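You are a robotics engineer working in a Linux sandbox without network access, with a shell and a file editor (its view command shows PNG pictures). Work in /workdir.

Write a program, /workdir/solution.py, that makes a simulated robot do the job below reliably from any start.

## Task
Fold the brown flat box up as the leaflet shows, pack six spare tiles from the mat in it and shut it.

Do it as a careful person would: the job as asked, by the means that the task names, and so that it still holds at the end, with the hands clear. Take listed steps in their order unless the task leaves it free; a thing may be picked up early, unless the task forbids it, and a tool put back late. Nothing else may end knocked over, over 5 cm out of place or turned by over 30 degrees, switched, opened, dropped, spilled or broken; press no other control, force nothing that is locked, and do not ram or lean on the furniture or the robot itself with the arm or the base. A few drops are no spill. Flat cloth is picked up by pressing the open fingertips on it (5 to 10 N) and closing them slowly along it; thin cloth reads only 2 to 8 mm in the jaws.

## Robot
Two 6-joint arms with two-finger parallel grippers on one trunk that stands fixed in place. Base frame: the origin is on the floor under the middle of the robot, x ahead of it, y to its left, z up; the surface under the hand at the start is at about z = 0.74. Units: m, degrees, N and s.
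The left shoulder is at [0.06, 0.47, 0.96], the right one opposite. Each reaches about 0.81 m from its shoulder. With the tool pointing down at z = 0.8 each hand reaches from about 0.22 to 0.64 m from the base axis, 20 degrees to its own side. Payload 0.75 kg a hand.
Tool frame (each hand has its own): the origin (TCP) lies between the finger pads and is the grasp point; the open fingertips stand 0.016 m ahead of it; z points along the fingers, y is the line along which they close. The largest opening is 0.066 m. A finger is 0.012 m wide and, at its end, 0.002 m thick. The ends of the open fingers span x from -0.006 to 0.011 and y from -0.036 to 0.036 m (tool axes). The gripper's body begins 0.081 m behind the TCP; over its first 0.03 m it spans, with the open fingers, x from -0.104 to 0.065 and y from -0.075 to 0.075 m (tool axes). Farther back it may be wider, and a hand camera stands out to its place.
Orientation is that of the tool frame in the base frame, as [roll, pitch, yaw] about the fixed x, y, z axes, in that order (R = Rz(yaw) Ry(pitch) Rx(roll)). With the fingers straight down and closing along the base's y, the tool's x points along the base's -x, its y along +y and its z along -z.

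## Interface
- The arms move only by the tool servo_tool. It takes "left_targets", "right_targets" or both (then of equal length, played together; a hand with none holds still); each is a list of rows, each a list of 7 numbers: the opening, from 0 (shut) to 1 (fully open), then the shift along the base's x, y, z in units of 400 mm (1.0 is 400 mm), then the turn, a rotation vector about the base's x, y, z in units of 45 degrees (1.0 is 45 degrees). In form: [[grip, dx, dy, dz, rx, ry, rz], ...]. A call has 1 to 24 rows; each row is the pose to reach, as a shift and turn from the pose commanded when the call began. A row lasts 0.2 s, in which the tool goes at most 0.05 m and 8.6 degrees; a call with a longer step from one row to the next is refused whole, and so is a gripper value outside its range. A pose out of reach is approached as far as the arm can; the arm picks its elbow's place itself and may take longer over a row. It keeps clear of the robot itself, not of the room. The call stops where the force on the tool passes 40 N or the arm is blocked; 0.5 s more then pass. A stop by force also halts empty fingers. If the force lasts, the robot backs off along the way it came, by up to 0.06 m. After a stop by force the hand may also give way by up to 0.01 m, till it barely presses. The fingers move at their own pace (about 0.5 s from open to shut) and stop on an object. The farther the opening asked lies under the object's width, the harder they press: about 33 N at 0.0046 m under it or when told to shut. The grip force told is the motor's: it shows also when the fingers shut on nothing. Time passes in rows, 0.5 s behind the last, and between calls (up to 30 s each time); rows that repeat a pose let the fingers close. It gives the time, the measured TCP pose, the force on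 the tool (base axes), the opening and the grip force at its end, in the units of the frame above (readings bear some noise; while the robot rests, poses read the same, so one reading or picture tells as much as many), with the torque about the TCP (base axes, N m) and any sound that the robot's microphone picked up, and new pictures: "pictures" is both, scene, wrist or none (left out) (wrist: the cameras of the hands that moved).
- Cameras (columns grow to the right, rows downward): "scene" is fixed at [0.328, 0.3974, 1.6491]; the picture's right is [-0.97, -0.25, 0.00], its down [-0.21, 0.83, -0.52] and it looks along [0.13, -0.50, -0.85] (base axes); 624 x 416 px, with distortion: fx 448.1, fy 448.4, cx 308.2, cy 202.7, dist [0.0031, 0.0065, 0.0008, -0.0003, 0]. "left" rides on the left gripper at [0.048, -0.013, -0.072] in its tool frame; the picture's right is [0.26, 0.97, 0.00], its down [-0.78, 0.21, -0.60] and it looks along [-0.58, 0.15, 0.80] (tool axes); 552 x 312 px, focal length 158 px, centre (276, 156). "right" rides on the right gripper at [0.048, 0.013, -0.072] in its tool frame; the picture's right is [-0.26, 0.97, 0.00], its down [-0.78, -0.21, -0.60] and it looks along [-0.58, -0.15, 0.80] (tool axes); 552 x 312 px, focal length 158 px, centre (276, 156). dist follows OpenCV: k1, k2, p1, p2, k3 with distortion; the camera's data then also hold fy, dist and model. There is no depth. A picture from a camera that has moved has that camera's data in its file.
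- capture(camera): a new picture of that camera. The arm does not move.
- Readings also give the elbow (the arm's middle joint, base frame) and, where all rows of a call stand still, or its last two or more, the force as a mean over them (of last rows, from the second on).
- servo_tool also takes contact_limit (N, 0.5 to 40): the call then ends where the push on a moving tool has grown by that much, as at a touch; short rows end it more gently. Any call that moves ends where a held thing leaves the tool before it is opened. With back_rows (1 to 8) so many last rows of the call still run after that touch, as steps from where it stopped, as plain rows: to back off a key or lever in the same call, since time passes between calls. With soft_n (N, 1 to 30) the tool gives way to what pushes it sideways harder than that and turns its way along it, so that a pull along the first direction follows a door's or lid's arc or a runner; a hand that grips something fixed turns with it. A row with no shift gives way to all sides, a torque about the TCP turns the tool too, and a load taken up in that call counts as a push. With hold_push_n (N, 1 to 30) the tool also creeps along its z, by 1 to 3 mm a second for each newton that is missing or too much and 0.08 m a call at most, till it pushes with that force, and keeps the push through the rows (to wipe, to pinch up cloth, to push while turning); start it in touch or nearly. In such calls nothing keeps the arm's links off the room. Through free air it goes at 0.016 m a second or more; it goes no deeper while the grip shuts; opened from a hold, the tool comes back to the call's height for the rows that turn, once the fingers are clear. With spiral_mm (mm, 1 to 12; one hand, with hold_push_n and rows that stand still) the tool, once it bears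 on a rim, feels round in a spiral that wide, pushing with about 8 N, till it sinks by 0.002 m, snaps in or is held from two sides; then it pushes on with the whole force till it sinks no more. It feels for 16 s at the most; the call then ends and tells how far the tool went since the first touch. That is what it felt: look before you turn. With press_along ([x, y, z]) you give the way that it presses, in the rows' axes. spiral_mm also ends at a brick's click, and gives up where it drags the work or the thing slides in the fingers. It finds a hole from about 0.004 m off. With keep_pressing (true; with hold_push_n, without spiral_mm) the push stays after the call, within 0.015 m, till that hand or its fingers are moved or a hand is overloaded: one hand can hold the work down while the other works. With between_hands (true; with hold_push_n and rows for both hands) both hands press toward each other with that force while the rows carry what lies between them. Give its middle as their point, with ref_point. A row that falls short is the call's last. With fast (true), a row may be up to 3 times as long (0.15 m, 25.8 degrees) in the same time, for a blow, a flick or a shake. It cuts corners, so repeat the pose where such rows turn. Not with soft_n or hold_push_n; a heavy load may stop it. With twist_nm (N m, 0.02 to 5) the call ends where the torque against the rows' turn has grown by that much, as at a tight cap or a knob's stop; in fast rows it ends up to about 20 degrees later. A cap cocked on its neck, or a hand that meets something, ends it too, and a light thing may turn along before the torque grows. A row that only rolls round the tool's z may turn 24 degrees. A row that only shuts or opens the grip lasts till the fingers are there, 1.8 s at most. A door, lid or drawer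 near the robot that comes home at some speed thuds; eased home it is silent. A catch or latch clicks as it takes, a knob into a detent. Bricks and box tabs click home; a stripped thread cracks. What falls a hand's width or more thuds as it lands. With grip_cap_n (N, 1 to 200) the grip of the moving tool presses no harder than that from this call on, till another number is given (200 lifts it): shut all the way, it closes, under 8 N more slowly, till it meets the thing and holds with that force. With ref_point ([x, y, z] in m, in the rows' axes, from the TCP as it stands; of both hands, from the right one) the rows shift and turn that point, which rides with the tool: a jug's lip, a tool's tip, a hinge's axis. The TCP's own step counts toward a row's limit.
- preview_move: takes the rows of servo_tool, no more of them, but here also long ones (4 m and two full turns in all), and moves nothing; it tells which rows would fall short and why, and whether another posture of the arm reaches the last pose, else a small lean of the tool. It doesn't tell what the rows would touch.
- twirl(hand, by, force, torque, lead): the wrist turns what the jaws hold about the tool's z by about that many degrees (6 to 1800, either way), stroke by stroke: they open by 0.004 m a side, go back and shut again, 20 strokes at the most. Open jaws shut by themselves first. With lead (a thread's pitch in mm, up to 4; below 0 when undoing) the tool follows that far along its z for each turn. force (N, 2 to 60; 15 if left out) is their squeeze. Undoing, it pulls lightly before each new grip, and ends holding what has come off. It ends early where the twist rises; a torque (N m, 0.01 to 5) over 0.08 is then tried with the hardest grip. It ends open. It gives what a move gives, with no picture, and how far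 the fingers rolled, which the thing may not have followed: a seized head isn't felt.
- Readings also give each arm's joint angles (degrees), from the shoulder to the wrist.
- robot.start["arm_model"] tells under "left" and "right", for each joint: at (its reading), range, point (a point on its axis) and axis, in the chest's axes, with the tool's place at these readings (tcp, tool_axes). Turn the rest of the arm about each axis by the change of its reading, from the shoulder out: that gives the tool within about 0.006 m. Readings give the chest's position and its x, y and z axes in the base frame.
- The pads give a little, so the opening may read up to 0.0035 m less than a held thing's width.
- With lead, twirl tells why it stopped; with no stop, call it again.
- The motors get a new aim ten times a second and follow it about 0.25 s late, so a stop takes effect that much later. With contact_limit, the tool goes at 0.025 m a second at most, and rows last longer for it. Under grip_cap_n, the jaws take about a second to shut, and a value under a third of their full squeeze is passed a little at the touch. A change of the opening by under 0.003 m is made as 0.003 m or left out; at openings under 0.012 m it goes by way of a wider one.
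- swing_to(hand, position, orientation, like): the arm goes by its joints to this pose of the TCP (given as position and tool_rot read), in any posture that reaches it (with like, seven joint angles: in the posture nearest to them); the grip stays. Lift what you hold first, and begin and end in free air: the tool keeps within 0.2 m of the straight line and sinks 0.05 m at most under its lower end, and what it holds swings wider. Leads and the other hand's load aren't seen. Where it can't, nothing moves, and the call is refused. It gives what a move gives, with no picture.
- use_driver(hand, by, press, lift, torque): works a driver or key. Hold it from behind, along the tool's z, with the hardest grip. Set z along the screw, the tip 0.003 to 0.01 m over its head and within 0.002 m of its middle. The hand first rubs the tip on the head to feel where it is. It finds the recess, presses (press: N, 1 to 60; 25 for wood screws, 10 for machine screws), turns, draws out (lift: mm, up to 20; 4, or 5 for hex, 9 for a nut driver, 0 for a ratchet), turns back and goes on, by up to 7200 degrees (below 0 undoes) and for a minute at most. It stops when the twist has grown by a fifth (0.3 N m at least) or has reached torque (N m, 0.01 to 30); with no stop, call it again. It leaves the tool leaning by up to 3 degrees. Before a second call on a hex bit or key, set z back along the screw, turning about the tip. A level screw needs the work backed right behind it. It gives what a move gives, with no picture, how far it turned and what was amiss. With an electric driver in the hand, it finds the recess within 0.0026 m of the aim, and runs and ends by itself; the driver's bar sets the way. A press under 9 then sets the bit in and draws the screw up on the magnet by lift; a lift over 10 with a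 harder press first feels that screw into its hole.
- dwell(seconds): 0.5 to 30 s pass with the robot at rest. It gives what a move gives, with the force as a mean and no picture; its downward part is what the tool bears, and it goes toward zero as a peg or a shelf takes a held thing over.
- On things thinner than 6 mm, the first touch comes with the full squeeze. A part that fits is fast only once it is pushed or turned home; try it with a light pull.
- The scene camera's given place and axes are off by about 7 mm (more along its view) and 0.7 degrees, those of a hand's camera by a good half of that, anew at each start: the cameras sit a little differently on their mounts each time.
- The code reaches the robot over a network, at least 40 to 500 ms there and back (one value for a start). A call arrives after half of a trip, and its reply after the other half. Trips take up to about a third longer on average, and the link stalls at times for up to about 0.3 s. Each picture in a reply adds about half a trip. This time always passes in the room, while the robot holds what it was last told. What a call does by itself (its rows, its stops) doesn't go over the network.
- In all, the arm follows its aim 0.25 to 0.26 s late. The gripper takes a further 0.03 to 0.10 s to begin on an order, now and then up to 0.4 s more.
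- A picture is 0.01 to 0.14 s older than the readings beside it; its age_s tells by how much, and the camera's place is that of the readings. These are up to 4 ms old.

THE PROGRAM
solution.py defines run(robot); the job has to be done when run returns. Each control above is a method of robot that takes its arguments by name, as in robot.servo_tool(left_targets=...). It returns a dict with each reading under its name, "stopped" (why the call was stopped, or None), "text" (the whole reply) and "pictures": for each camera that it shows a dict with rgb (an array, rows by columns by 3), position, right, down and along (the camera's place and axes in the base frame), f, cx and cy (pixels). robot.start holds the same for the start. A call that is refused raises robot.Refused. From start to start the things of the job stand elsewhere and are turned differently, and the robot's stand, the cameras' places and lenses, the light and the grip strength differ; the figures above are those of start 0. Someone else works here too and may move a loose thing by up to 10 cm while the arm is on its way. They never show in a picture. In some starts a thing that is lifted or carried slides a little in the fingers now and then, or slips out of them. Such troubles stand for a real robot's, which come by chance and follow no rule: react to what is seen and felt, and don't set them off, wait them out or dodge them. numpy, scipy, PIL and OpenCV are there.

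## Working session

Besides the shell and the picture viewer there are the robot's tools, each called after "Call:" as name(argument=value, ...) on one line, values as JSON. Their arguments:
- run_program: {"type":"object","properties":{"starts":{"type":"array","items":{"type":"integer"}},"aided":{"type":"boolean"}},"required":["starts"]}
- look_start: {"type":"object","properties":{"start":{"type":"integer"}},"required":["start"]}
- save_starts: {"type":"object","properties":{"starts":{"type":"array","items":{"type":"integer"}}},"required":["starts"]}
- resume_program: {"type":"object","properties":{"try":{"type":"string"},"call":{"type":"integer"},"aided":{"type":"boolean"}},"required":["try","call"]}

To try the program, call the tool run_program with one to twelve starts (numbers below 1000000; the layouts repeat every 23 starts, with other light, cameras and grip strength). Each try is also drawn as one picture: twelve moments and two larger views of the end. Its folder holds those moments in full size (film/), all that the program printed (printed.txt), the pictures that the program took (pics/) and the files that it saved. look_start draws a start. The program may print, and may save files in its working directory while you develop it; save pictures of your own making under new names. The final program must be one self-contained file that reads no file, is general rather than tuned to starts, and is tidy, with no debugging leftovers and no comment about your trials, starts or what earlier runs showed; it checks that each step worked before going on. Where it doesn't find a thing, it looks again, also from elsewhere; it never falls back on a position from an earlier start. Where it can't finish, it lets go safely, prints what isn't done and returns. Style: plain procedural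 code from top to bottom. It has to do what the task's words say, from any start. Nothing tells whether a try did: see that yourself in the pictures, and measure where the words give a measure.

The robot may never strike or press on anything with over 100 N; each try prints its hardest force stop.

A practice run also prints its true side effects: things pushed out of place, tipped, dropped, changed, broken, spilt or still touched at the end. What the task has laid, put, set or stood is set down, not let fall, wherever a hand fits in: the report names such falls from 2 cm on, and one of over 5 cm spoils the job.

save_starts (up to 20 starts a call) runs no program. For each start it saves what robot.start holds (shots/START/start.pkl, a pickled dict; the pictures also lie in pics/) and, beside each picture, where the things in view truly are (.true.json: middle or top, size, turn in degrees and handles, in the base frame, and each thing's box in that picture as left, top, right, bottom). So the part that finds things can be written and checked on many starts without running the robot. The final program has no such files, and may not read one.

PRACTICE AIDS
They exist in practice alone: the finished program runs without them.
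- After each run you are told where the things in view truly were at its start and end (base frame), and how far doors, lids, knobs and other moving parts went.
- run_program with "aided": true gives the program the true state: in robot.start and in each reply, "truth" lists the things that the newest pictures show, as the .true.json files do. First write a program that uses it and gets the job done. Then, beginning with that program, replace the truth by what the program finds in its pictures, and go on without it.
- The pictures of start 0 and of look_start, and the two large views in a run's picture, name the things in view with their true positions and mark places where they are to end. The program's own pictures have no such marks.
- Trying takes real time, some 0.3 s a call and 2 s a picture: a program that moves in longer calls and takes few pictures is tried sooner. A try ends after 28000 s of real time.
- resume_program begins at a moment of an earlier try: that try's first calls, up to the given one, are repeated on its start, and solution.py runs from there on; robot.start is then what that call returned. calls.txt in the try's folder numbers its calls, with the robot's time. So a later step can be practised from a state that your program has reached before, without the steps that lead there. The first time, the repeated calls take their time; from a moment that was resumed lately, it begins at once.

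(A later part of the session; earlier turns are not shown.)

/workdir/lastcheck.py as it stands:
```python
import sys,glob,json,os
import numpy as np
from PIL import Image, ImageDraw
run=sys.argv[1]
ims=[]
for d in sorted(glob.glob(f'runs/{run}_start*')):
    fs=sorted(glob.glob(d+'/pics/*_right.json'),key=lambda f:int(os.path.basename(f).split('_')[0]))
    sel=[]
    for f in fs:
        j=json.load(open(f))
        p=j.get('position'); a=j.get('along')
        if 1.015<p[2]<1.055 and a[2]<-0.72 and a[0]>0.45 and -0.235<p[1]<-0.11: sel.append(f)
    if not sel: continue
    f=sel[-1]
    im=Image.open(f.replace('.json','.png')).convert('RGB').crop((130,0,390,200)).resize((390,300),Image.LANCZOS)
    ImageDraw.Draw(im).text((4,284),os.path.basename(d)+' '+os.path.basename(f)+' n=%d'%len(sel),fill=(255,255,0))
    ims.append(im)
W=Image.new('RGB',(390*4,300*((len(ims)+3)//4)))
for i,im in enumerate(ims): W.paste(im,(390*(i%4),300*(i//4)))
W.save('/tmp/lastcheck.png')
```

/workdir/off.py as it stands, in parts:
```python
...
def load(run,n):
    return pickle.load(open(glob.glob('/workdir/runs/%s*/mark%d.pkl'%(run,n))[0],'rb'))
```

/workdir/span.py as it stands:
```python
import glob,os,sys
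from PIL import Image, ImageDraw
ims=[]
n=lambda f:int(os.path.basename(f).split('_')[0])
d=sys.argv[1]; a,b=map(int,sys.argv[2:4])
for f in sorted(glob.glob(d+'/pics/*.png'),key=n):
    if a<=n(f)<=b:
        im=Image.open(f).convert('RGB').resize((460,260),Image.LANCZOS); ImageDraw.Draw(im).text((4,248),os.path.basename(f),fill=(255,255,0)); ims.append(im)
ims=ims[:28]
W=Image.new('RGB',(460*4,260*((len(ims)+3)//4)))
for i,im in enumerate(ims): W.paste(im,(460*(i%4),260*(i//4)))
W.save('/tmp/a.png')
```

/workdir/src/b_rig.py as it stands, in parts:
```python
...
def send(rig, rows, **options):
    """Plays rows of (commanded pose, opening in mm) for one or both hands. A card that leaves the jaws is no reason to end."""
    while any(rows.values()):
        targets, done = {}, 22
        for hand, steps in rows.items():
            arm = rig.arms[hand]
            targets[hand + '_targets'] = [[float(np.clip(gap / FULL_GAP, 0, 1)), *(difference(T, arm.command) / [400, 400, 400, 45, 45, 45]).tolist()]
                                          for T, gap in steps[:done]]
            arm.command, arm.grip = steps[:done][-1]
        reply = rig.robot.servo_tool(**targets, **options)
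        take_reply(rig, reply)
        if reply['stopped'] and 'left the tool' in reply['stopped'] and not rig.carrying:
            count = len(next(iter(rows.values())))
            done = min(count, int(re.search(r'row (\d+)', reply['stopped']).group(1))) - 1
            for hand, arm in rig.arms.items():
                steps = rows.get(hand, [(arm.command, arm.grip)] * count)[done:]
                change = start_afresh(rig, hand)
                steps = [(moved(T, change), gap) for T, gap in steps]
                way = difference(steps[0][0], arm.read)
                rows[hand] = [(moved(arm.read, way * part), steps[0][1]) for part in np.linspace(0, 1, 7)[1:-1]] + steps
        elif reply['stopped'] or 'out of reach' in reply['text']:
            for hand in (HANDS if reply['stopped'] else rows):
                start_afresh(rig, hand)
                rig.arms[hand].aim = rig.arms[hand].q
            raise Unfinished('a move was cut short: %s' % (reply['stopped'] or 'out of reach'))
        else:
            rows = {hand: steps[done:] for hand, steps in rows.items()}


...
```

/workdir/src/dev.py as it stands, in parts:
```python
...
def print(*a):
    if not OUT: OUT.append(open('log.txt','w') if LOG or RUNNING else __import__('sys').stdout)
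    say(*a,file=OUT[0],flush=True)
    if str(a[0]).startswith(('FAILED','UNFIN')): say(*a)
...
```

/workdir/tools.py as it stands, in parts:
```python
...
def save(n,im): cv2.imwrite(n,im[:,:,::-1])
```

```bash
cd /workdir && cat src/dev.py; cat exp_sab.py; cat mk.sh; cat final.py
```

```text
# ---- dev
import pickle
np.set_printoptions(precision=1,suppress=True,linewidth=170)
LOG=[]; RESUME=None
import builtins; say=builtins.print; OUT=[]
def print(*a):
    if not OUT: OUT.append(open('log.txt','w') if LOG or RUNNING else __import__('sys').stdout)
    say(*a,file=OUT[0],flush=True)
    if str(a[0]).startswith(('FAILED','UNFIN')): say(*a)
RUNNING=[]
SHORT={'right side':'sideR','left side':'sideL','right front ear':'fearR','left front ear':'fearL','right back ear':'bearR','left back ear':'bearL','front wall':'front','wall top':'rim','inner wall':'inner','back wall':'back','lid':'lid','lid flap':'tuck','right lid wing':'wingR','left lid wing':'wingL'}
def truth(rig):
    T={t['name'].replace('brown flat box','').strip():t for t in rig.reply.get('truth',[])}
    return T.get(''),{SHORT.get(k,k):t['now'] for k,t in T.items() if 'now' in t}
def cheat(rig,s=2):
    b,a=truth(rig)
    believe(rig,'box',[b['centre'][0]*1000,b['centre'][1]*1000,740,0,0,b['yaw']],[s,s,.2,.03,.03,s/3])
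def tipof(rig,h,s=0):
    return apply(np.linalg.inv(box_pose(rig))@true_pose(rig,h),TIP+[0,s*rig.arms[h].gap/2,0])
def show(rig,h,tag=''):
    b,a=truth(rig); r=rig.reply
    print(rig.robot.n,tag,'F',rig.arms[h].force@box_pose(rig)[:3,:3],'gap %.1f/%.0f'%(rig.arms[h].gap,r[h+'_grasp_force']),'tips',tipof(rig,h,1),tipof(rig,h,-1),
          ' '.join('%s=%.0f'%(k,v) for k,v in a.items() if abs(v)>.6),
          ('box',(np.array(b['centre'])*1000-rig.state[:3]).round().tolist(),round((b['yaw']-rig.state[5]+180)%360-180),b['tilt']) if b else '')
def flush():
    while LOG:
        e=LOG.pop(0)
        for p in e['r'].get('pictures',{}).values(): p.pop('prepared',None)
        pickle.dump(e,RUNNING[0]); RUNNING[0].flush()
class Spy:
    def __init__(s,robot): s.r=robot; s.start=robot.start; s.n=0; s.Refused=robot.Refused; s.rig=None
    def __getattr__(s,name):
        def f(**k):
            r=getattr(s.r,name)(**k); s.n+=1
            ex=[l for l in r['text'].split('\n') if not l.startswith(('left_','right_','chest','t:','left joints','right joints','stops so'))]
            if ex and name!='capture': print('  call',s.n,' | '.join(ex)[:260])
            g=s.rig
            flush()
            LOG.append(dict(n=s.n,name=name,k=k,r=r,state=g.state.copy(),cov=g.cov.astype(np.float32) if r.get('pictures') else None,arms={h:dict(command=a.command,aim=a.aim,lag=a.lag,trail=a.trail.copy(),grip=a.grip) for h,a in g.arms.items()}))
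            return r
        return f
DEBUG=[]; FIX=False; _best_of=best_of
def best_of(rig,guesses,pictures,least=.5,tested=()):
    del DEBUG[:]; before=rig.state.copy(),rig.cov.copy(); ok=_best_of(rig,guesses,pictures,least,tested)
    if rig.robot is None or not LOG: return ok
    e=LOG[-1]; rig.reply={**rig.reply,'truth':e['r'].get('truth',[])}; b,a=truth(rig); top=max(DEBUG,key=lambda d:d[0])
    e.update(after=rig.state.copy(),fit=top[2],truth=(b,a),guesses=guesses); bad=[]
    if not ok: print('   NOFIT',rig.robot.n,top[2])
    for k,v in a.items():
        if k in HOOK and (not all(h in a for h in HOOK) or abs(a['rim']+a['inner']-bend_of(rig,HOOK))<10): continue
        if k in SLOT and abs(v-rig.state[SLOT[k]])>8 and rig.cov[SLOT[k],SLOT[k]]>.05 and not unsure(rig,k) and ok:
            print('   FIX',rig.robot.n,k,round(v),round(rig.state[SLOT[k]]))
            if FIX: believe(rig,k,v,3)
    if ok and b and 'box' not in guesses[0] and (np.linalg.norm(np.array(b['centre'][:2])*1000-rig.state[:2])>22 or abs((b['yaw']-rig.state[5]+180)%360-180)>6):
        print('   FIX box',rig.robot.n,np.array(b['centre'][:2])*1000-rig.state[:2],(b['yaw']-rig.state[5]+180)%360-180,top[2])
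    return ok
def steps(rig,a=0,b=99):
    for i,(name,step,*args) in list(enumerate(STEPS))[a:b]:
        mark(rig,'STEP %d %s t%.0f'%(i,name,rig.reply['t'])); amiss=attempt(rig,step,*args,tries=TRIES)
        if amiss: print('FAILED',name,amiss); break
    mark(rig,'t%.0f'%rig.reply['t']); attempt(rig,stand_clear)
TRIES=3
def run(robot):
    spy=Spy(robot); RUNNING.append(open('log.pkl','wb')); pickle.dump(robot.start,RUNNING[0])
    if RESUME:
        import glob
        rig=pickle.load(open(glob.glob('/workdir/runs/%s*/mark%d.pkl'%RESUME)[0],'rb')); rig.robot=spy; spy.n=RESUME[1]; rig.__dict__.setdefault('shapes',[{}])
    else: rig=set_up(spy)
    spy.rig=rig
    try: experiment(rig)
    except Unfinished as e: print('UNFINISHED',e)
    finally:
        mark(rig,'end'); flush()
def lean(azim,tilt,roll=0): return turn([0,0,azim])@turn([0,-tilt,0])@DOWN@turn([0,0,roll])
def pose(point,z,y,at=TIP):
    z=unit(z); y=unit(np.asarray(y,float)-z*(z@y)); R=np.c_[np.cross(y,z),y,z]
    return frame(np.asarray(point,float)-R@at,R)
def hinge(rig,name):
    """frame: origin on the hinge's middle, x out along the flap when flat, z up, in the world"""
    parent,at,axis,_=PANELS[name]; out=np.array([-axis[1],axis[0],0.])
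    return box_pose(rig)@panel_frames(fold_angles(rig))[parent]@frame([*at,0],np.c_[out,np.cross([0,0,1],out),[0,0,1]])
def hp(x,z,axis,flip,gap=0,y=0):
    """hand in hinge frame; axis = angle of the hand's back from the flat flap's direction; tip at gap/2 toward the inside"""
    a=np.radians(axis); return pose([x,y,z],[-np.cos(a),0,-np.sin(a)],flip*np.array([-np.sin(a),0,np.cos(a)]),TIP+[0,flip*gap/2,0])
def mark(rig,tag=''):
    r=rig.robot; rig.robot=None; pickle.dump(rig,open('mark%d.pkl'%r.n,'wb')); rig.robot=r; tag is None or print('MARK',r.n,tag)
def note(rig,h,tag=''):
    if tag not in ('lean','shut','deep','curled','tipped','pinched','rolled','gripped','lowered'): mark(rig,None)
    b,a=truth(rig); r=rig.reply; e=fold_angles(rig)
    print(rig.robot.n,'t%.0f'%r['t'],tag,'F',(rig.arms[h].force@box_pose(rig)[:3,:3]).round().astype(int),'gap %.1f/%.0f'%(rig.arms[h].gap,r[h+'_grasp_force']),'tip',tipof(rig,h).round().astype(int),
          ' '.join('%s=%.0f(%.0f)'%(k,v,e[k]) for k,v in a.items() if k in e and (abs(v)>1.5 or abs(e[k])>3) and (abs(v-SEEN.get(k,(0,0))[0])>2 or abs(e[k]-SEEN.get(k,(0,0))[1])>2)),
          'box%s%+d t%s'%((np.array(b['centre'][:2])*1000-rig.state[:2]).round().astype(int),round((b['yaw']-rig.state[5]+180)%360-180),b['tilt']) if b else '')
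    SEEN.update({k:(v,e[k]) for k,v in a.items() if k in e})
SEEN={}
def begin(rig):
    cheat(rig)
    for k in HANDS: see_fingers(rig,k,rig.robot.start['pictures'][k])
    park(rig,'left')
def tilenote(rig):
    B=np.linalg.inv(box_pose(rig)); T=[(*apply(B,np.array(t['centre'])*1000).round().astype(int).tolist(),t.get('tilt')) for t in LOG[-1]['r'].get('truth',[]) if 'tile' in t['name']]
    print(rig.robot.n,' slot ',len(rig.packed),'seen',[(*apply(B,[*t[:2],0])[:2].round().astype(int).tolist(),*'U'*int(t[3]==UPSET)) for t in rig.tiles],'true',[t for t in T if abs(t[0])<150 and abs(t[1])<120]); mark(rig,None)
def SABOTAGE(*a): pass
def SABOTAGE2(*a): pass
def look2(rig,cams=('scene',)):
    T={}
    for cam in cams:
        look(rig,cam); T.update({t['name']:t for t in LOG[-1]['r'].get('truth',[])})
    rig.reply={**rig.reply,'truth':list(T.values())}
import os
START=int(os.getcwd().split('start')[-1]) if 'start' in os.getcwd() else 0
TRIES=6
N=None
PLAN={116:[(69,40,6),N,N,(71,-18,6),N,(-68,-28,6)],118:[N,N,(20,30,55),N,N,(25,-25,55)],120:[N,N,N,N,(-5,-56,55),N,(-50,-58,55)],
      122:[N,N,N,(10,-52,55),N,(40,-45,55)],125:[N,(-60,-62,55),N,N,N,N,(-35,-25,30)],128:[N,N,N,N,N,(-62,-50,55)]}.get(START,[])
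LIDSAB=[1] if START in (129,131,133,135) else []
def SABOTAGE(rig,hand,pick,lay):
    if hand=='left' or not PLAN or lay[2,3]>TABLE+32: return
    s=PLAN.pop(0); print('SABOTAGE',s)
    if s is None: return
    T=lay.copy(); T[:2,3]=apply(box_pose(rig),[*s[:2],0])[:2]
    glide(rig,{hand:[(moved(U,[0,0,55]),0) for U in (pick,T)]+[(moved(T,[0,0,s[2]]),0)]})
    rig.carrying=False
    go(rig,hand,aimed_pose(rig,hand),56,rest=3); go(rig,hand,moved(aimed_pose(rig,hand),[0,0,40]))
    raise Unfinished('sabotage')
def SABOTAGE2(rig):
    if LIDSAB:
        LIDSAB.pop(); raise Unfinished('sabotage lid')
def experiment(rig):
    steps(rig)
cd /workdir; cat src/[a-z]_*.py src/dev.py ${1:-exp.py} > solution.py; python3 -c "import solution"
"""Builds the final solution.py from src/ (dev only)."""
import ast,glob,io,re,tokenize,builtins,symtable,sys
W=120
src=''.join(open(f).read() for f in sorted(glob.glob('src/[a-f]_*.py')))
src=''.join(l for l in src.splitlines(True) if '#dev' not in l)
src=re.sub(r'\n{4,}','\n\n\n',src).rstrip()+'\n'
plain=src
COST={',':0,'for':-3,'if':-1,'else':1,'or':1,'and':2,'|':3,'&':3,'+':4,'-':4,'<':4,'>':4,'*':8,'/':8,'@':8}
def breaks(src):
    """per line: (column, cost, column of the open bracket's content or None, line of that bracket)"""
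    out={}; stack=[]; prev=None; lam=[]
    T=[t for t in tokenize.generate_tokens(io.StringIO(src).readline) if t.type not in (tokenize.NL,tokenize.COMMENT)]
    for t in T:
        if stack and prev.end[0]==t.start[0] and t.start[1]>prev.end[1]:
            c=None
            if prev.string==',' and t.string not in ')]}': c=0
            elif t.string in COST and t.string!=',' and (prev.type in (tokenize.NAME,tokenize.NUMBER,tokenize.STRING) or prev.string in ')]}') and prev.string not in ('in','if','else','and','or','not','return'): c=COST[t.string]
            if c is not None and not (stack[-1][2] and prev.string==','): out.setdefault(t.start[0],[]).append((t.start[1],c+7*len(stack)+(25 if stack[-1][3] else 0),stack[-1][:2]))
        if t.type==tokenize.OP and t.string in '([{': stack.append([t.start[0],t.end[1],False,t.string=='[' and (prev.type==tokenize.NAME and prev.string not in ('in','return','else','c_','r_') or prev.string in ')]') and prev.end==t.start])
        elif t.type==tokenize.OP and t.string in ')]}': stack.pop()
        elif stack and t.string in ('for','lambda'): stack[-1][2]=True
        elif stack and t.string in ('in',':'): stack[-1][2]=False
        prev=t
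    return out
def layouts(line,no,cands,lines):
    import itertools
    best=None; base=len(line)-len(line.lstrip())
    for k in (1,2,3):
        for combo in itertools.combinations(cands,k):
            parts=[]; shifts=[(0,0)]; start=0; indent=None; ok=True; cost=14*k
            for col,c,(bl,bc) in combo:
                parts.append((' '*indent if indent is not None else '')+line[start:col].rstrip())
                indent=bc+([s for at,s in shifts if at<bc] or [0])[-1] if bl==no else bc
                shifts.append((col,indent-col)); start=col; cost+=c+max(0,indent-60)*.3
            parts.append(' '*indent+line[start:])
            if max(map(len,parts))>W: continue
            cost+=sum(max(0,14-len(p.strip())) for p in parts)*.4+(W-len(parts[0]))*.02
            if best is None or cost<best[0]: best=cost,parts
    return best
def parenthesized(src,no):
    for s in ast.walk(ast.parse(src)):
        v=getattr(s,'test',None) if isinstance(s,(ast.If,ast.While)) else s.value if isinstance(s,(ast.Assign,ast.Return,ast.AugAssign)) else None
        if isinstance(v,ast.Lambda): v=v.body
        if v is not None and v.lineno==v.end_lineno==no and isinstance(v,(ast.BinOp,ast.BoolOp,ast.IfExp,ast.Compare,ast.Tuple)):
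            L=src.split('\n'); l=L[no-1]; L[no-1]=l[:v.col_offset]+'('+l[v.col_offset:v.end_col_offset]+')'+l[v.end_col_offset:]
            return '\n'.join(L)
def untupled(src,no):
    for s in ast.walk(ast.parse(src)):
        if isinstance(s,ast.Assign) and s.lineno==s.end_lineno==no and isinstance(s.targets[0],ast.Tuple) and isinstance(s.value,ast.Tuple) and len(s.targets[0].elts)==len(s.value.elts):
            names=[{ast.unparse(n) for n in ast.walk(t) if isinstance(n,(ast.Name,ast.Attribute)) and isinstance(n.ctx,ast.Store)} for t in s.targets[0].elts]
            used=[{ast.unparse(n) for n in ast.walk(v) if isinstance(n,(ast.Name,ast.Attribute))} for v in s.value.elts]
            if any(names[i]&used[j] for j in range(len(used)) for i in range(j)): continue
            L=src.split('\n'); L[no-1:no]=[' '*s.col_offset+ast.get_source_segment(src,t)+' = '+ast.get_source_segment(src,v) for t,v in zip(s.targets[0].elts,s.value.elts)]
            return '\n'.join(L)
for no in range(src.count('\n'),0,-1):
    if len(src.split('\n')[no-1])>W: src=untupled(src,no) or src
import textwrap
def redoc(m):
    text=m.group(0)
    if max(map(len,text.split('\n')))<=W: return text
    flat=' '.join(text.split())
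    for cut in sorted((x.end() for x in re.finditer(r'[.;:] ',flat)),key=lambda i:(flat[i-2]!='.',abs(i-len(flat)/2))):
        if max(cut,len(flat)-cut)+4<=W and min(cut,len(flat)-cut)>18: return '    '+flat[:cut].rstrip()+'\n    '+flat[cut:]
    return textwrap.fill(flat,W-12,initial_indent='    ',subsequent_indent='    ')
src=re.sub(r'(?ms)^    """.*?"""$',redoc,src)
plain=src; no=1; left=[]
while no<=src.count('\n'):
    L=src.split('\n'); line=L[no-1]
    if len(line)>W:
        options=[]
        for extra,s in ((0,src),(3,parenthesized(src,no))):
            if s:
                b=layouts(s.split('\n')[no-1],no,breaks(s).get(no,[]),L)
                if b: options.append((b[0]+extra,b[1]))
        if options: L[no-1:no]=min(options)[1]; src='\n'.join(L)
        else: left.append(line)
    no+=1
assert ast.dump(ast.parse(src))==ast.dump(ast.parse(plain))
for l in left: print('LONG',len(l),l)
top=symtable.symtable(src,'s','exec'); known={s.get_name() for s in top.get_symbols() if s.is_assigned() or s.is_imported()}|set(dir(builtins))
def walk(t):
    for s in t.get_symbols():
        if s.is_global() and s.is_referenced() and s.get_name() not in known: print('UNDEFINED',t.get_name(),s.get_name())
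    for c in t.get_children(): walk(c)
walk(top)
open(sys.argv[1] if len(sys.argv)>1 else 'solution.py','w').write(src); print(src.count('\n'),'lines')
```

```bash
cd /workdir && cat > topv.py <<'EOF'
import sys,json,numpy as np,cv2
from PIL import Image,ImageDraw
d=sys.argv[1]; ims=[]
for n in sys.argv[2:]:
    import glob
    f=glob.glob(d+'/pics/%03d_*.png'%int(n))[0]; j=json.load(open(f[:-3]+'json'))
    im=np.array(Image.open(f).convert('RGB'))
    xs=np.arange(620,180,-1.);ys=np.arange(100,-420,-1.)
    X,Y=np.meshgrid(xs,ys,indexing='ij'); P=np.dstack([X,Y,np.full(X.shape,743)])/1000-np.array(j['position'])
    z=P@np.array(j['along']); u=P@np.array(j['right'])/z*j['f']+j['cx']; v=P@np.array(j['down'])/z*j['f']+j['cy']
    u[z<0.02]=-9
    t=Image.fromarray(cv2.remap(im,u.astype('f4'),v.astype('f4'),cv2.INTER_LINEAR)); dr=ImageDraw.Draw(t)
    for x in range(200,620,50): dr.line([(0,620-x),(520,620-x)],fill=(0,255,255) if x%100==0 else (0,120,120)); dr.text((0,620-x),str(x),fill=(255,255,0))
    for y in range(-400,101,50): dr.line([(100-y,0),(100-y,440)],fill=(0,255,255) if y%100==0 else (0,120,120)); dr.text((100-y,0),str(y),fill=(255,255,0))
    dr.text((400,425),f.split('/')[-1],fill=(255,0,0)); ims.append(t)
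W=Image.new('RGB',(520*3,440*((len(ims)+2)//3)))
for i,im in enumerate(ims): W.paste(im,(520*(i%3),440*(i//3)))
W.save('/tmp/a.png')
EOF
python3 topv.py runs/103_start242 731 738 760 776 789 727
```

```text
(no output)
```

View /tmp/a.png

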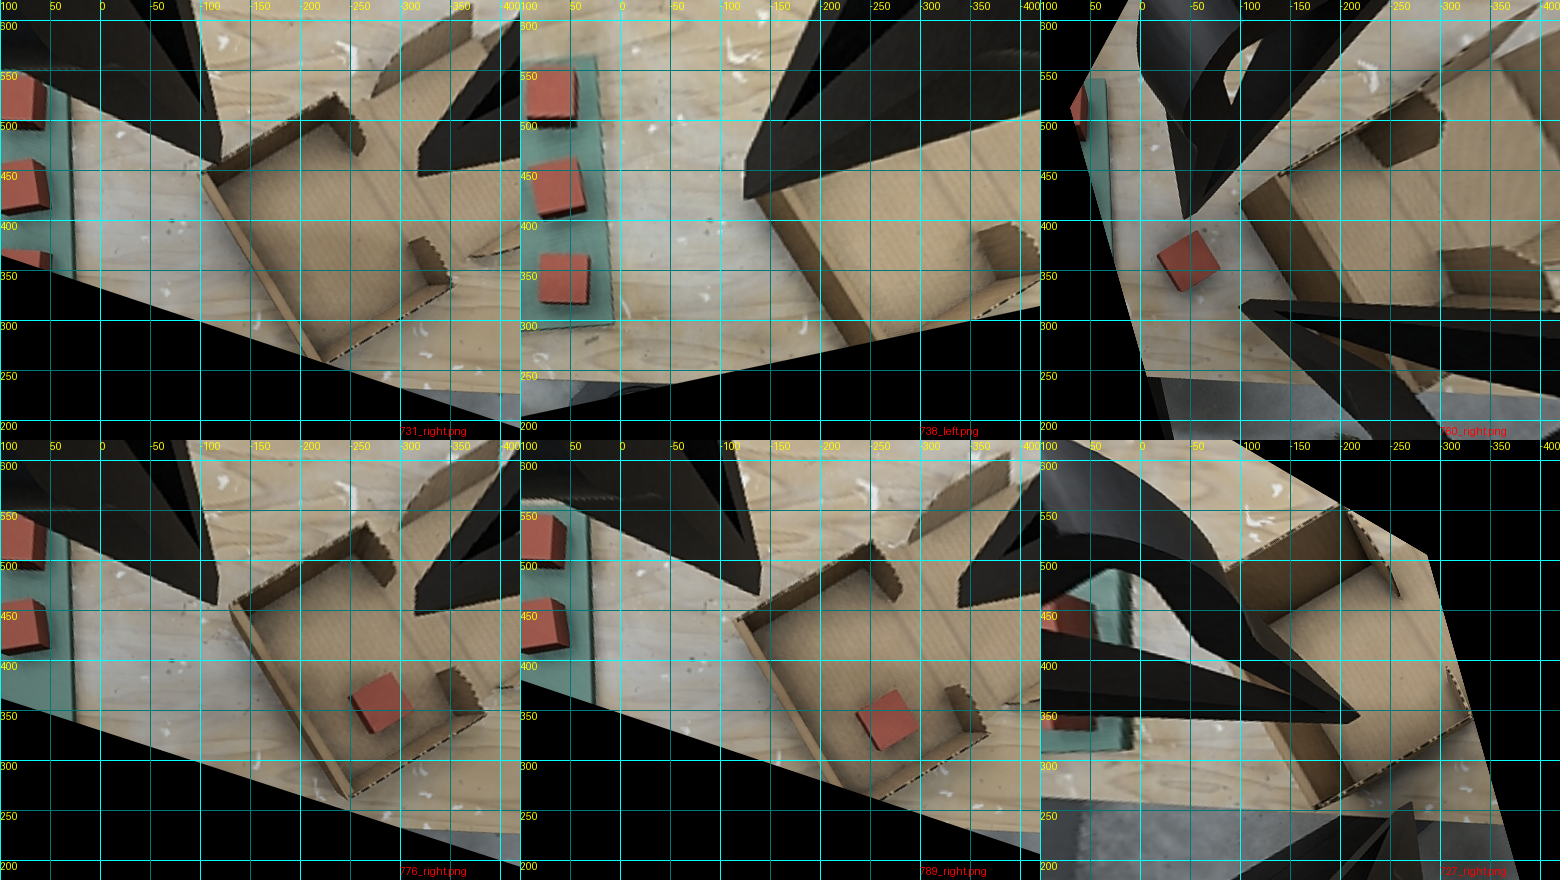

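```bash
cd /workdir && grep -n "move_box(" src/*.py | cut -c1-140; for d in runs/103_*; do echo $d $(wc -l < $d/calls.txt) $(tail -1 $d/calls.txt | cut -d' ' -f2) scene: $(ls $d/pics | grep scene.png | sort -n | sed 's/_scene.png//' | tr '\n' ' '); done; python3 lastcheck.py 103
```

```text
src/c_job.py:233:def move_box(rig, goal, side='sideR'):
src/c_job.py:498:        move_box(rig, FRONT_WORK)
src/c_job.py:501:            move_box(rig, FRONT_WORK)
src/c_job.py:594:        move_box(rig, ROLL_WORK)
src/d_tiles.py:241:    move_box(rig, (390, -215, 214))
src/e_lid.py:185:    move_box(rig, (358, -166, 222))
src/f_run.py:27:    move_box(rig, WORK)
src/f_run.py:32:    move_box(rig, spot)
src/f_run.py:37:    move_box(rig, WORK)
runs/103_start235 1041 1833.9 scene: 000 017 024 154 155 255 309 352
runs/103_start236 1103 1936.6 scene: 000 014 022 168 295 354 403
runs/103_start237 1131 1855.7 scene: 000 018 025 116 117 223 296 352
runs/103_start238 1017 1732.3 scene: 000 016 022 120 212 275 322
runs/103_start239 997 1696.6 scene: 000 015 022 106 199 256 308
runs/103_start240 1014 1882.7 scene: 000 017 024 120 217 274 315
runs/103_start241 1068 1781.3 scene: 000 014 020 119 216 263 295 299 345 921
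runs/103_start242 960 1540.0 scene: 000 016 024 106 228 289 347 919 933 947 963 980 992 1007
runs/103_start255 1126 1812.0 scene: 000 013 019 145 146 242 298 347 906 936 965 984
runs/103_start256 1047 2088.0 scene: 000 017 024 117 217 276 323
runs/103_start278 1004 1666.4 scene: 000 016 021 123 124 217 271 316
runs/103_start279 1050 1891.7 scene: 000 017 023 100 198 274 320 522 538
```

View /tmp/lastcheck.png

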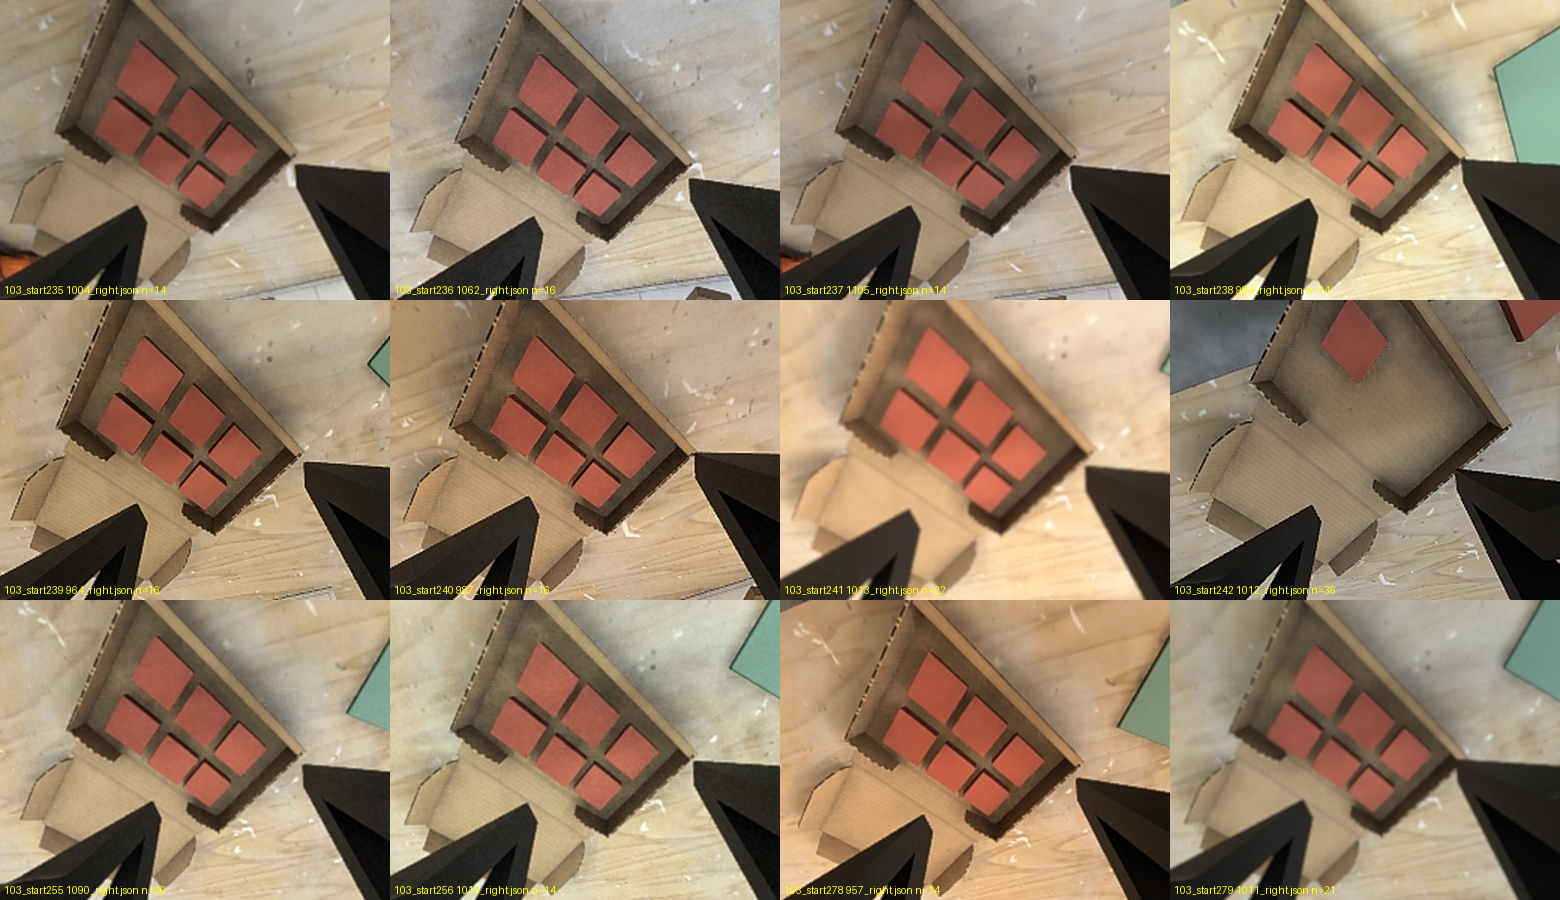

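```bash
cd /workdir && python3 span.py runs/103_start255 872 1000
```

```text
(no output)
```

View /tmp/a.png

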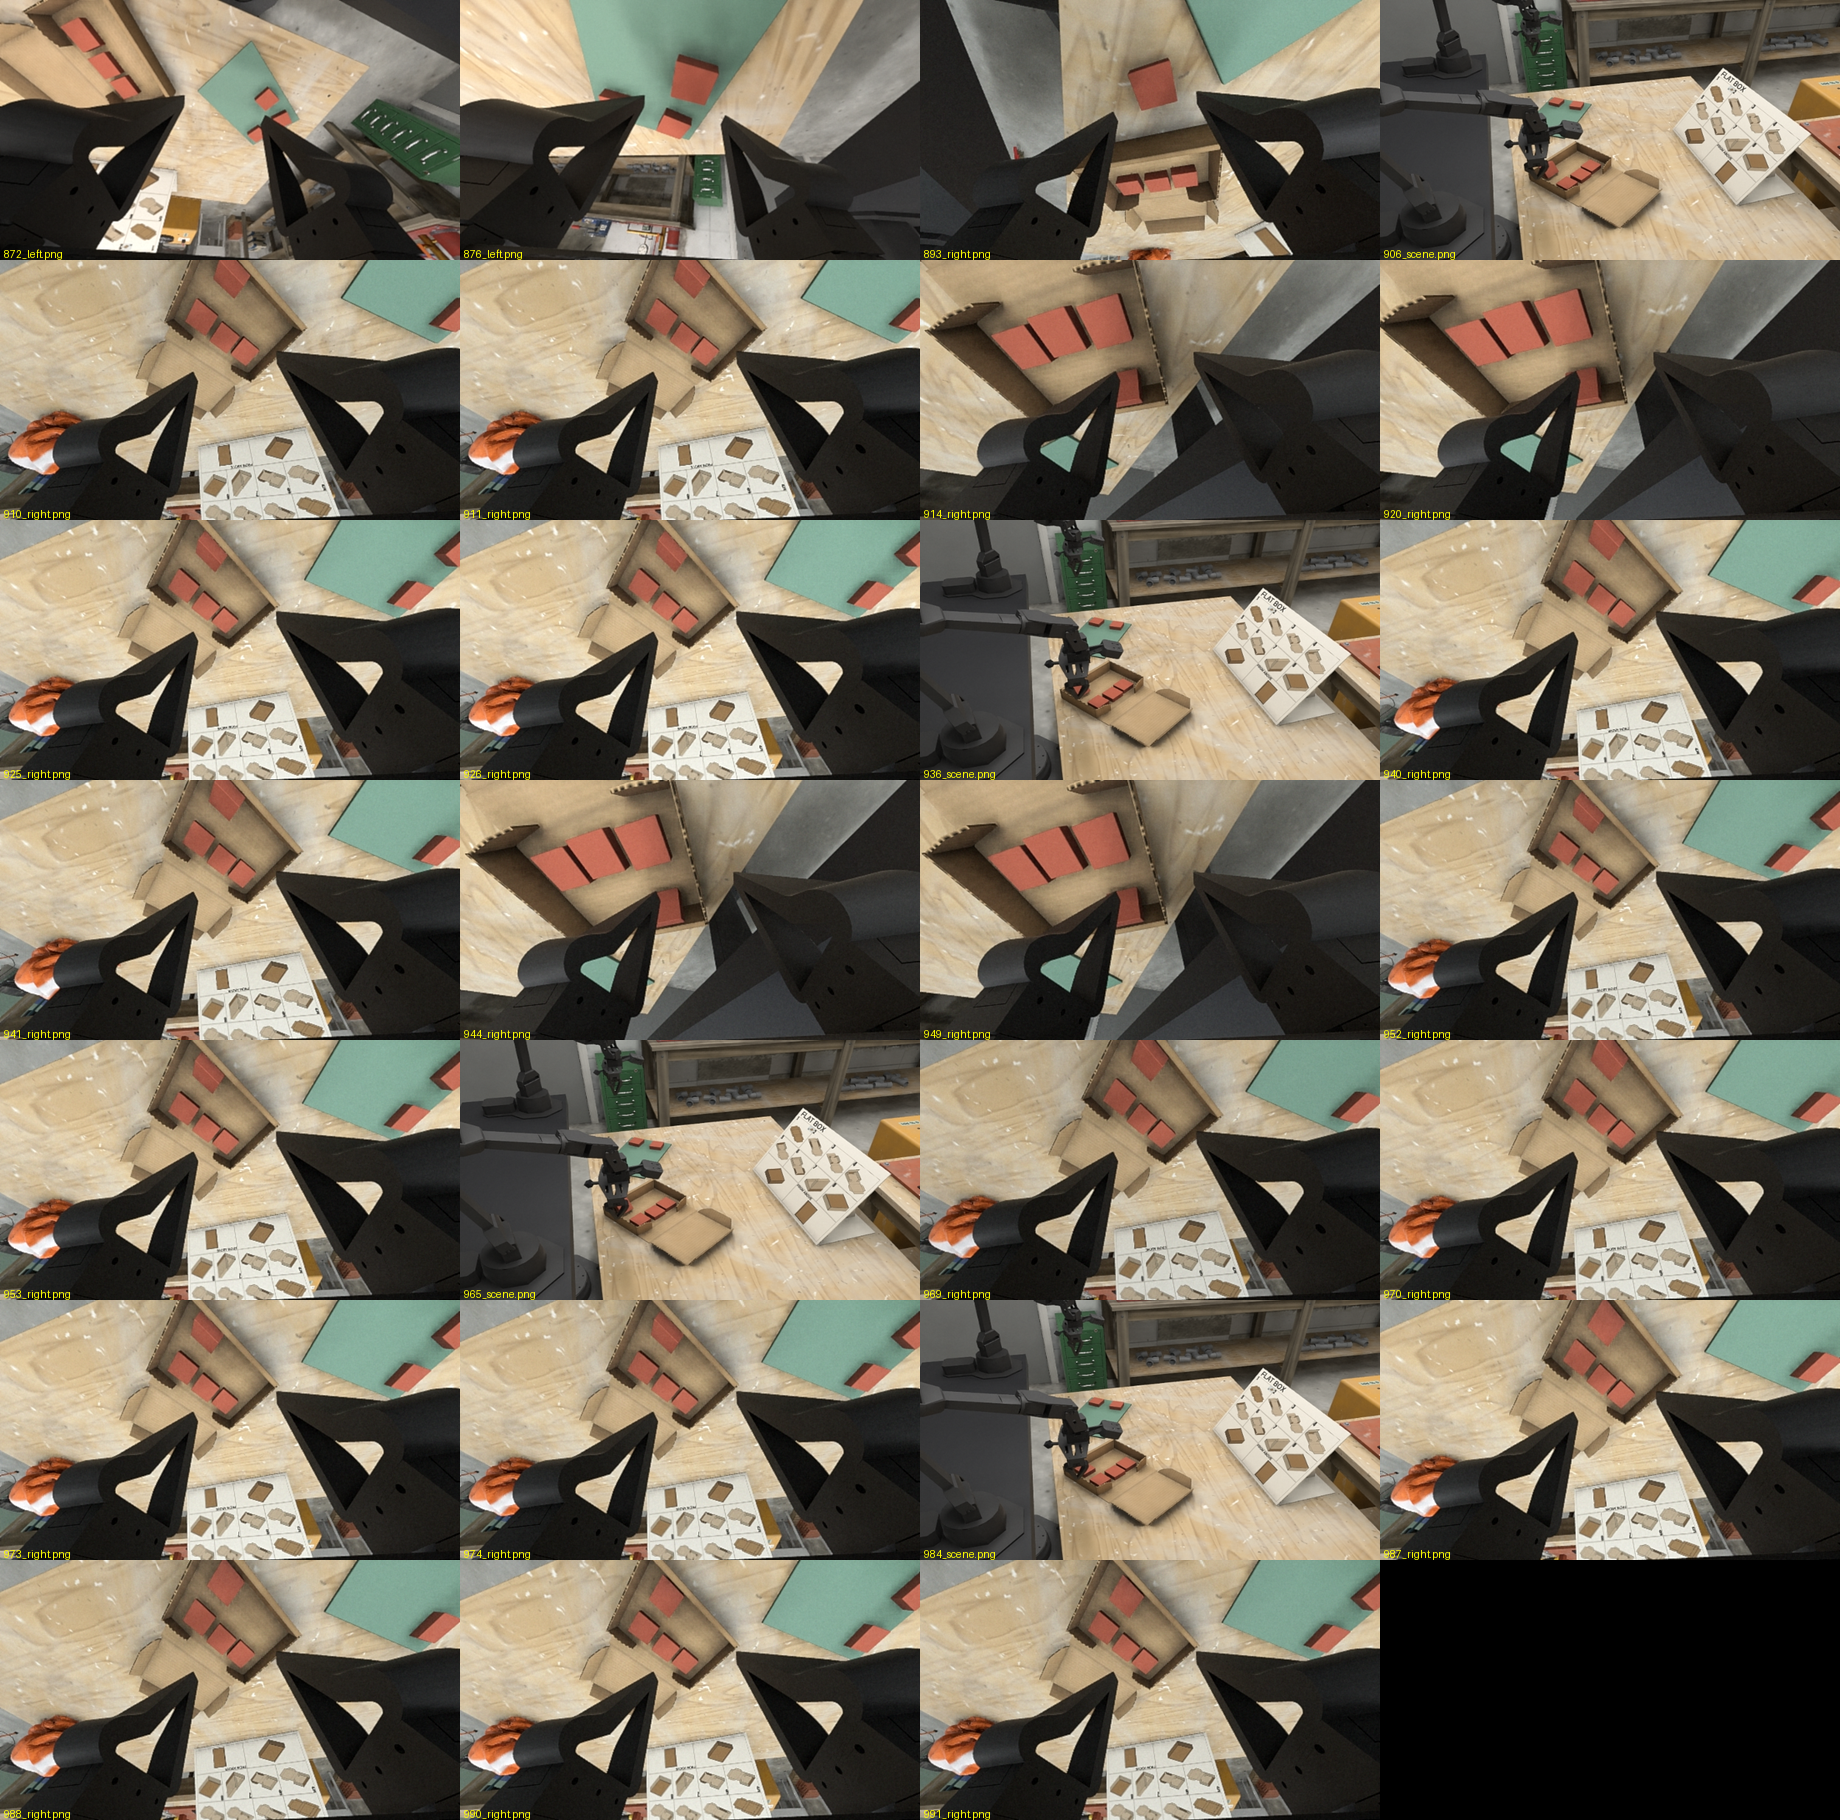

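```bash
cd /workdir && cat lastcheck.py; cat > drift.py <<'EOF'
import sys,glob,json,os,numpy as np
n=lambda f:int(os.path.basename(f).split('_')[0])
for run in sys.argv[1:]:
  for d in sorted(glob.glob('runs/%s_*'%run)):
    F=sorted(glob.glob(d+'/pics/*_right.json'),key=n); out=[]
    for a,b in zip(F,F[1:]):
        if n(b)==n(a)+1 and n(a)>500:
            p,q=(np.array(json.load(open(f))['position'])*1000 for f in (a,b))
            if np.abs(p-q).max()<1 and 1028<p[2]<1048: out.append((n(a),p[:2]))
    print(d[5:],' '.join('%d:(%+d,%+d)'%(b[0],*((b[1]-a[1])@np.array([[-.83,.56],[-.56,-.83]]))) for a,b in zip(out,out[1:]) if np.linalg.norm(b[1]-a[1])>7),len(out))
EOF
python3 drift.py 101 102 103
```

```text
import sys,glob,json,os
import numpy as np
from PIL import Image, ImageDraw
run=sys.argv[1]
ims=[]
for d in sorted(glob.glob(f'runs/{run}_start*')):
    fs=sorted(glob.glob(d+'/pics/*_right.json'),key=lambda f:int(os.path.basename(f).split('_')[0]))
    sel=[]
    for f in fs:
        j=json.load(open(f))
        p=j.get('position'); a=j.get('along')
        if 1.015<p[2]<1.055 and a[2]<-0.72 and a[0]>0.45 and -0.235<p[1]<-0.11: sel.append(f)
    if not sel: continue
    f=sel[-1]
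    im=Image.open(f.replace('.json','.png')).convert('RGB').crop((130,0,390,200)).resize((390,300),Image.LANCZOS)
    ImageDraw.Draw(im).text((4,284),os.path.basename(d)+' '+os.path.basename(f)+' n=%d'%len(sel),fill=(255,255,0))
    ims.append(im)
W=Image.new('RGB',(390*4,300*((len(ims)+3)//4)))
for i,im in enumerate(ims): W.paste(im,(390*(i%4),300*(i//4)))
W.save('/tmp/lastcheck.png')
101_start113  7
101_start407  7
101_start409  7
101_start410  7
101_start411  7
101_start412  7
101_start413  8
101_start414  8
101_start415 828:(-16,-11) 9
101_start416  8
101_start417  7
101_start418 811:(-14,-9) 952:(+12,+45) 957:(-12,-39) 11
102_start223 732:(+13,+40) 736:(-12,-40) 996:(+16,+39) 1000:(-14,-36) 11
102_start224  7
102_start225  3
102_start226 976:(+12,+42) 979:(-10,-39) 9
102_start227  7
102_start228  7
102_start229 965:(+12,+40) 970:(-12,-38) 9
102_start230  7
102_start231  7
102_start232 776:(+12,+48) 779:(-13,-45) 9
102_start233 878:(+12,+42) 881:(-11,-44) 9
102_start234  7
103_start235  7
103_start236  7
103_start237  6
103_start238  7
103_start239  8
103_start240  7
103_start241 1012:(+1,+7) 9
103_start242 789:(+4,+21) 800:(+6,-9) 809:(+6,-13) 820:(+5,-13) 832:(+5,-15) 843:(+4,-15) 855:(+1,-15) 866:(+3,-15) 877:(+2,-11) 923:(-1,+51) 18
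103_start255 925:(+4,+12) 11
103_start256  7
103_start278  7
103_start279 762:(-17,-9) 10
```

```bash
cd /workdir && python3 - <<'EOF'
from PIL import Image,ImageDraw
d='runs/103_start255/pics/'
L=[('914_right',(170,60,330,220)),('944_right',(170,60,330,220)),('926_right',(180,0,300,120)),('953_right',(180,0,300,120)),('974_right',(180,0,300,120)),('991_right',(180,0,300,120)),('906_scene',(170,200,330,360)),('984_scene',(170,200,330,360))]
W=Image.new('RGB',(1600,800))
for i,(n,b) in enumerate(L):
    im=Image.open(d+n+'.png').convert('RGB').crop(b).resize((400,400),Image.LANCZOS); ImageDraw.Draw(im).text((4,385),n,fill=(255,255,0)); W.paste(im,(400*(i%4),400*(i//4)))
W.save('/tmp/a.png')
EOF
sed -n 855,945p runs/103_start255/calls.txt | tr '\n' ';' | sed 's/servo_tool//g'
```

```text
855 1381.1 s capture;856 1382.6 s ;857 1383.4 s ;858 1387.3 s ;859 1388.7 s ;860 1390.9 s ;861 1391.0 s capture;862 1392.4 s ;863 1393.2 s ;864 1394.0 s ;865 1398.7 s ;866 1398.7 s capture;867 1399.0 s capture;868 1401.9 s ;869 1402.7 s ;870 1403.4 s ;871 1404.9 s ;872 1406.3 s ;873 1407.7 s ;874 1411.2 s ;875 1412.0 s ;876 1412.7 s ;877 1412.8 s capture;878 1415.9 s ;879 1416.7 s ;880 1417.5 s ;881 1417.5 s capture;882 1420.0 s capture;883 1424.6 s ;884 1425.3 s ;885 1425.4 s capture;886 1426.9 s ;887 1431.0 s ;888 1432.0 s ;889 1434.5 s ;890 1434.7 s capture;891 1439.6 s ;892 1440.4 s ;893 1440.5 s capture;894 1440.7 s capture;895 1443.6 s ;896 1444.4 s ;897 1445.7 s ;898 1447.1 s ;899 1448.5 s ;900 1449.5 s ;901 1450.3 s ;902 1451.1 s ;903 1454.6 s ;904 1455.4 s ;905 1456.1 s ;906 1456.2 s capture;907 1459.5 s ;908 1460.2 s ;909 1461.0 s ;910 1461.1 s capture;911 1463.3 s capture;912 1464.7 s ;913 1465.5 s ;914 1465.6 s capture;915 1465.8 s capture;916 1468.7 s ;917 1469.5 s ;918 1470.2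 s ;919 1471.5 s ;920 1472.9 s ;921 1474.2 s ;922 1478.3 s ;923 1479.1 s ;924 1479.9 s ;925 1479.9 s capture;926 1483.2 s ;927 1484.0 s ;928 1484.0 s capture;929 1486.2 s capture;930 1487.6 s ;931 1487.7 s capture;932 1487.9 s capture;933 1490.8 s ;934 1491.6 s ;935 1492.3 s ;936 1493.5 s ;937 1494.9 s ;938 1496.9 s ;939 1498.9 s ;940 1501.3 s ;941 1502.1 s ;942 1502.9 s ;943 1502.9 s capture;944 1503.2 s capture;945 1506.5 s ;
```

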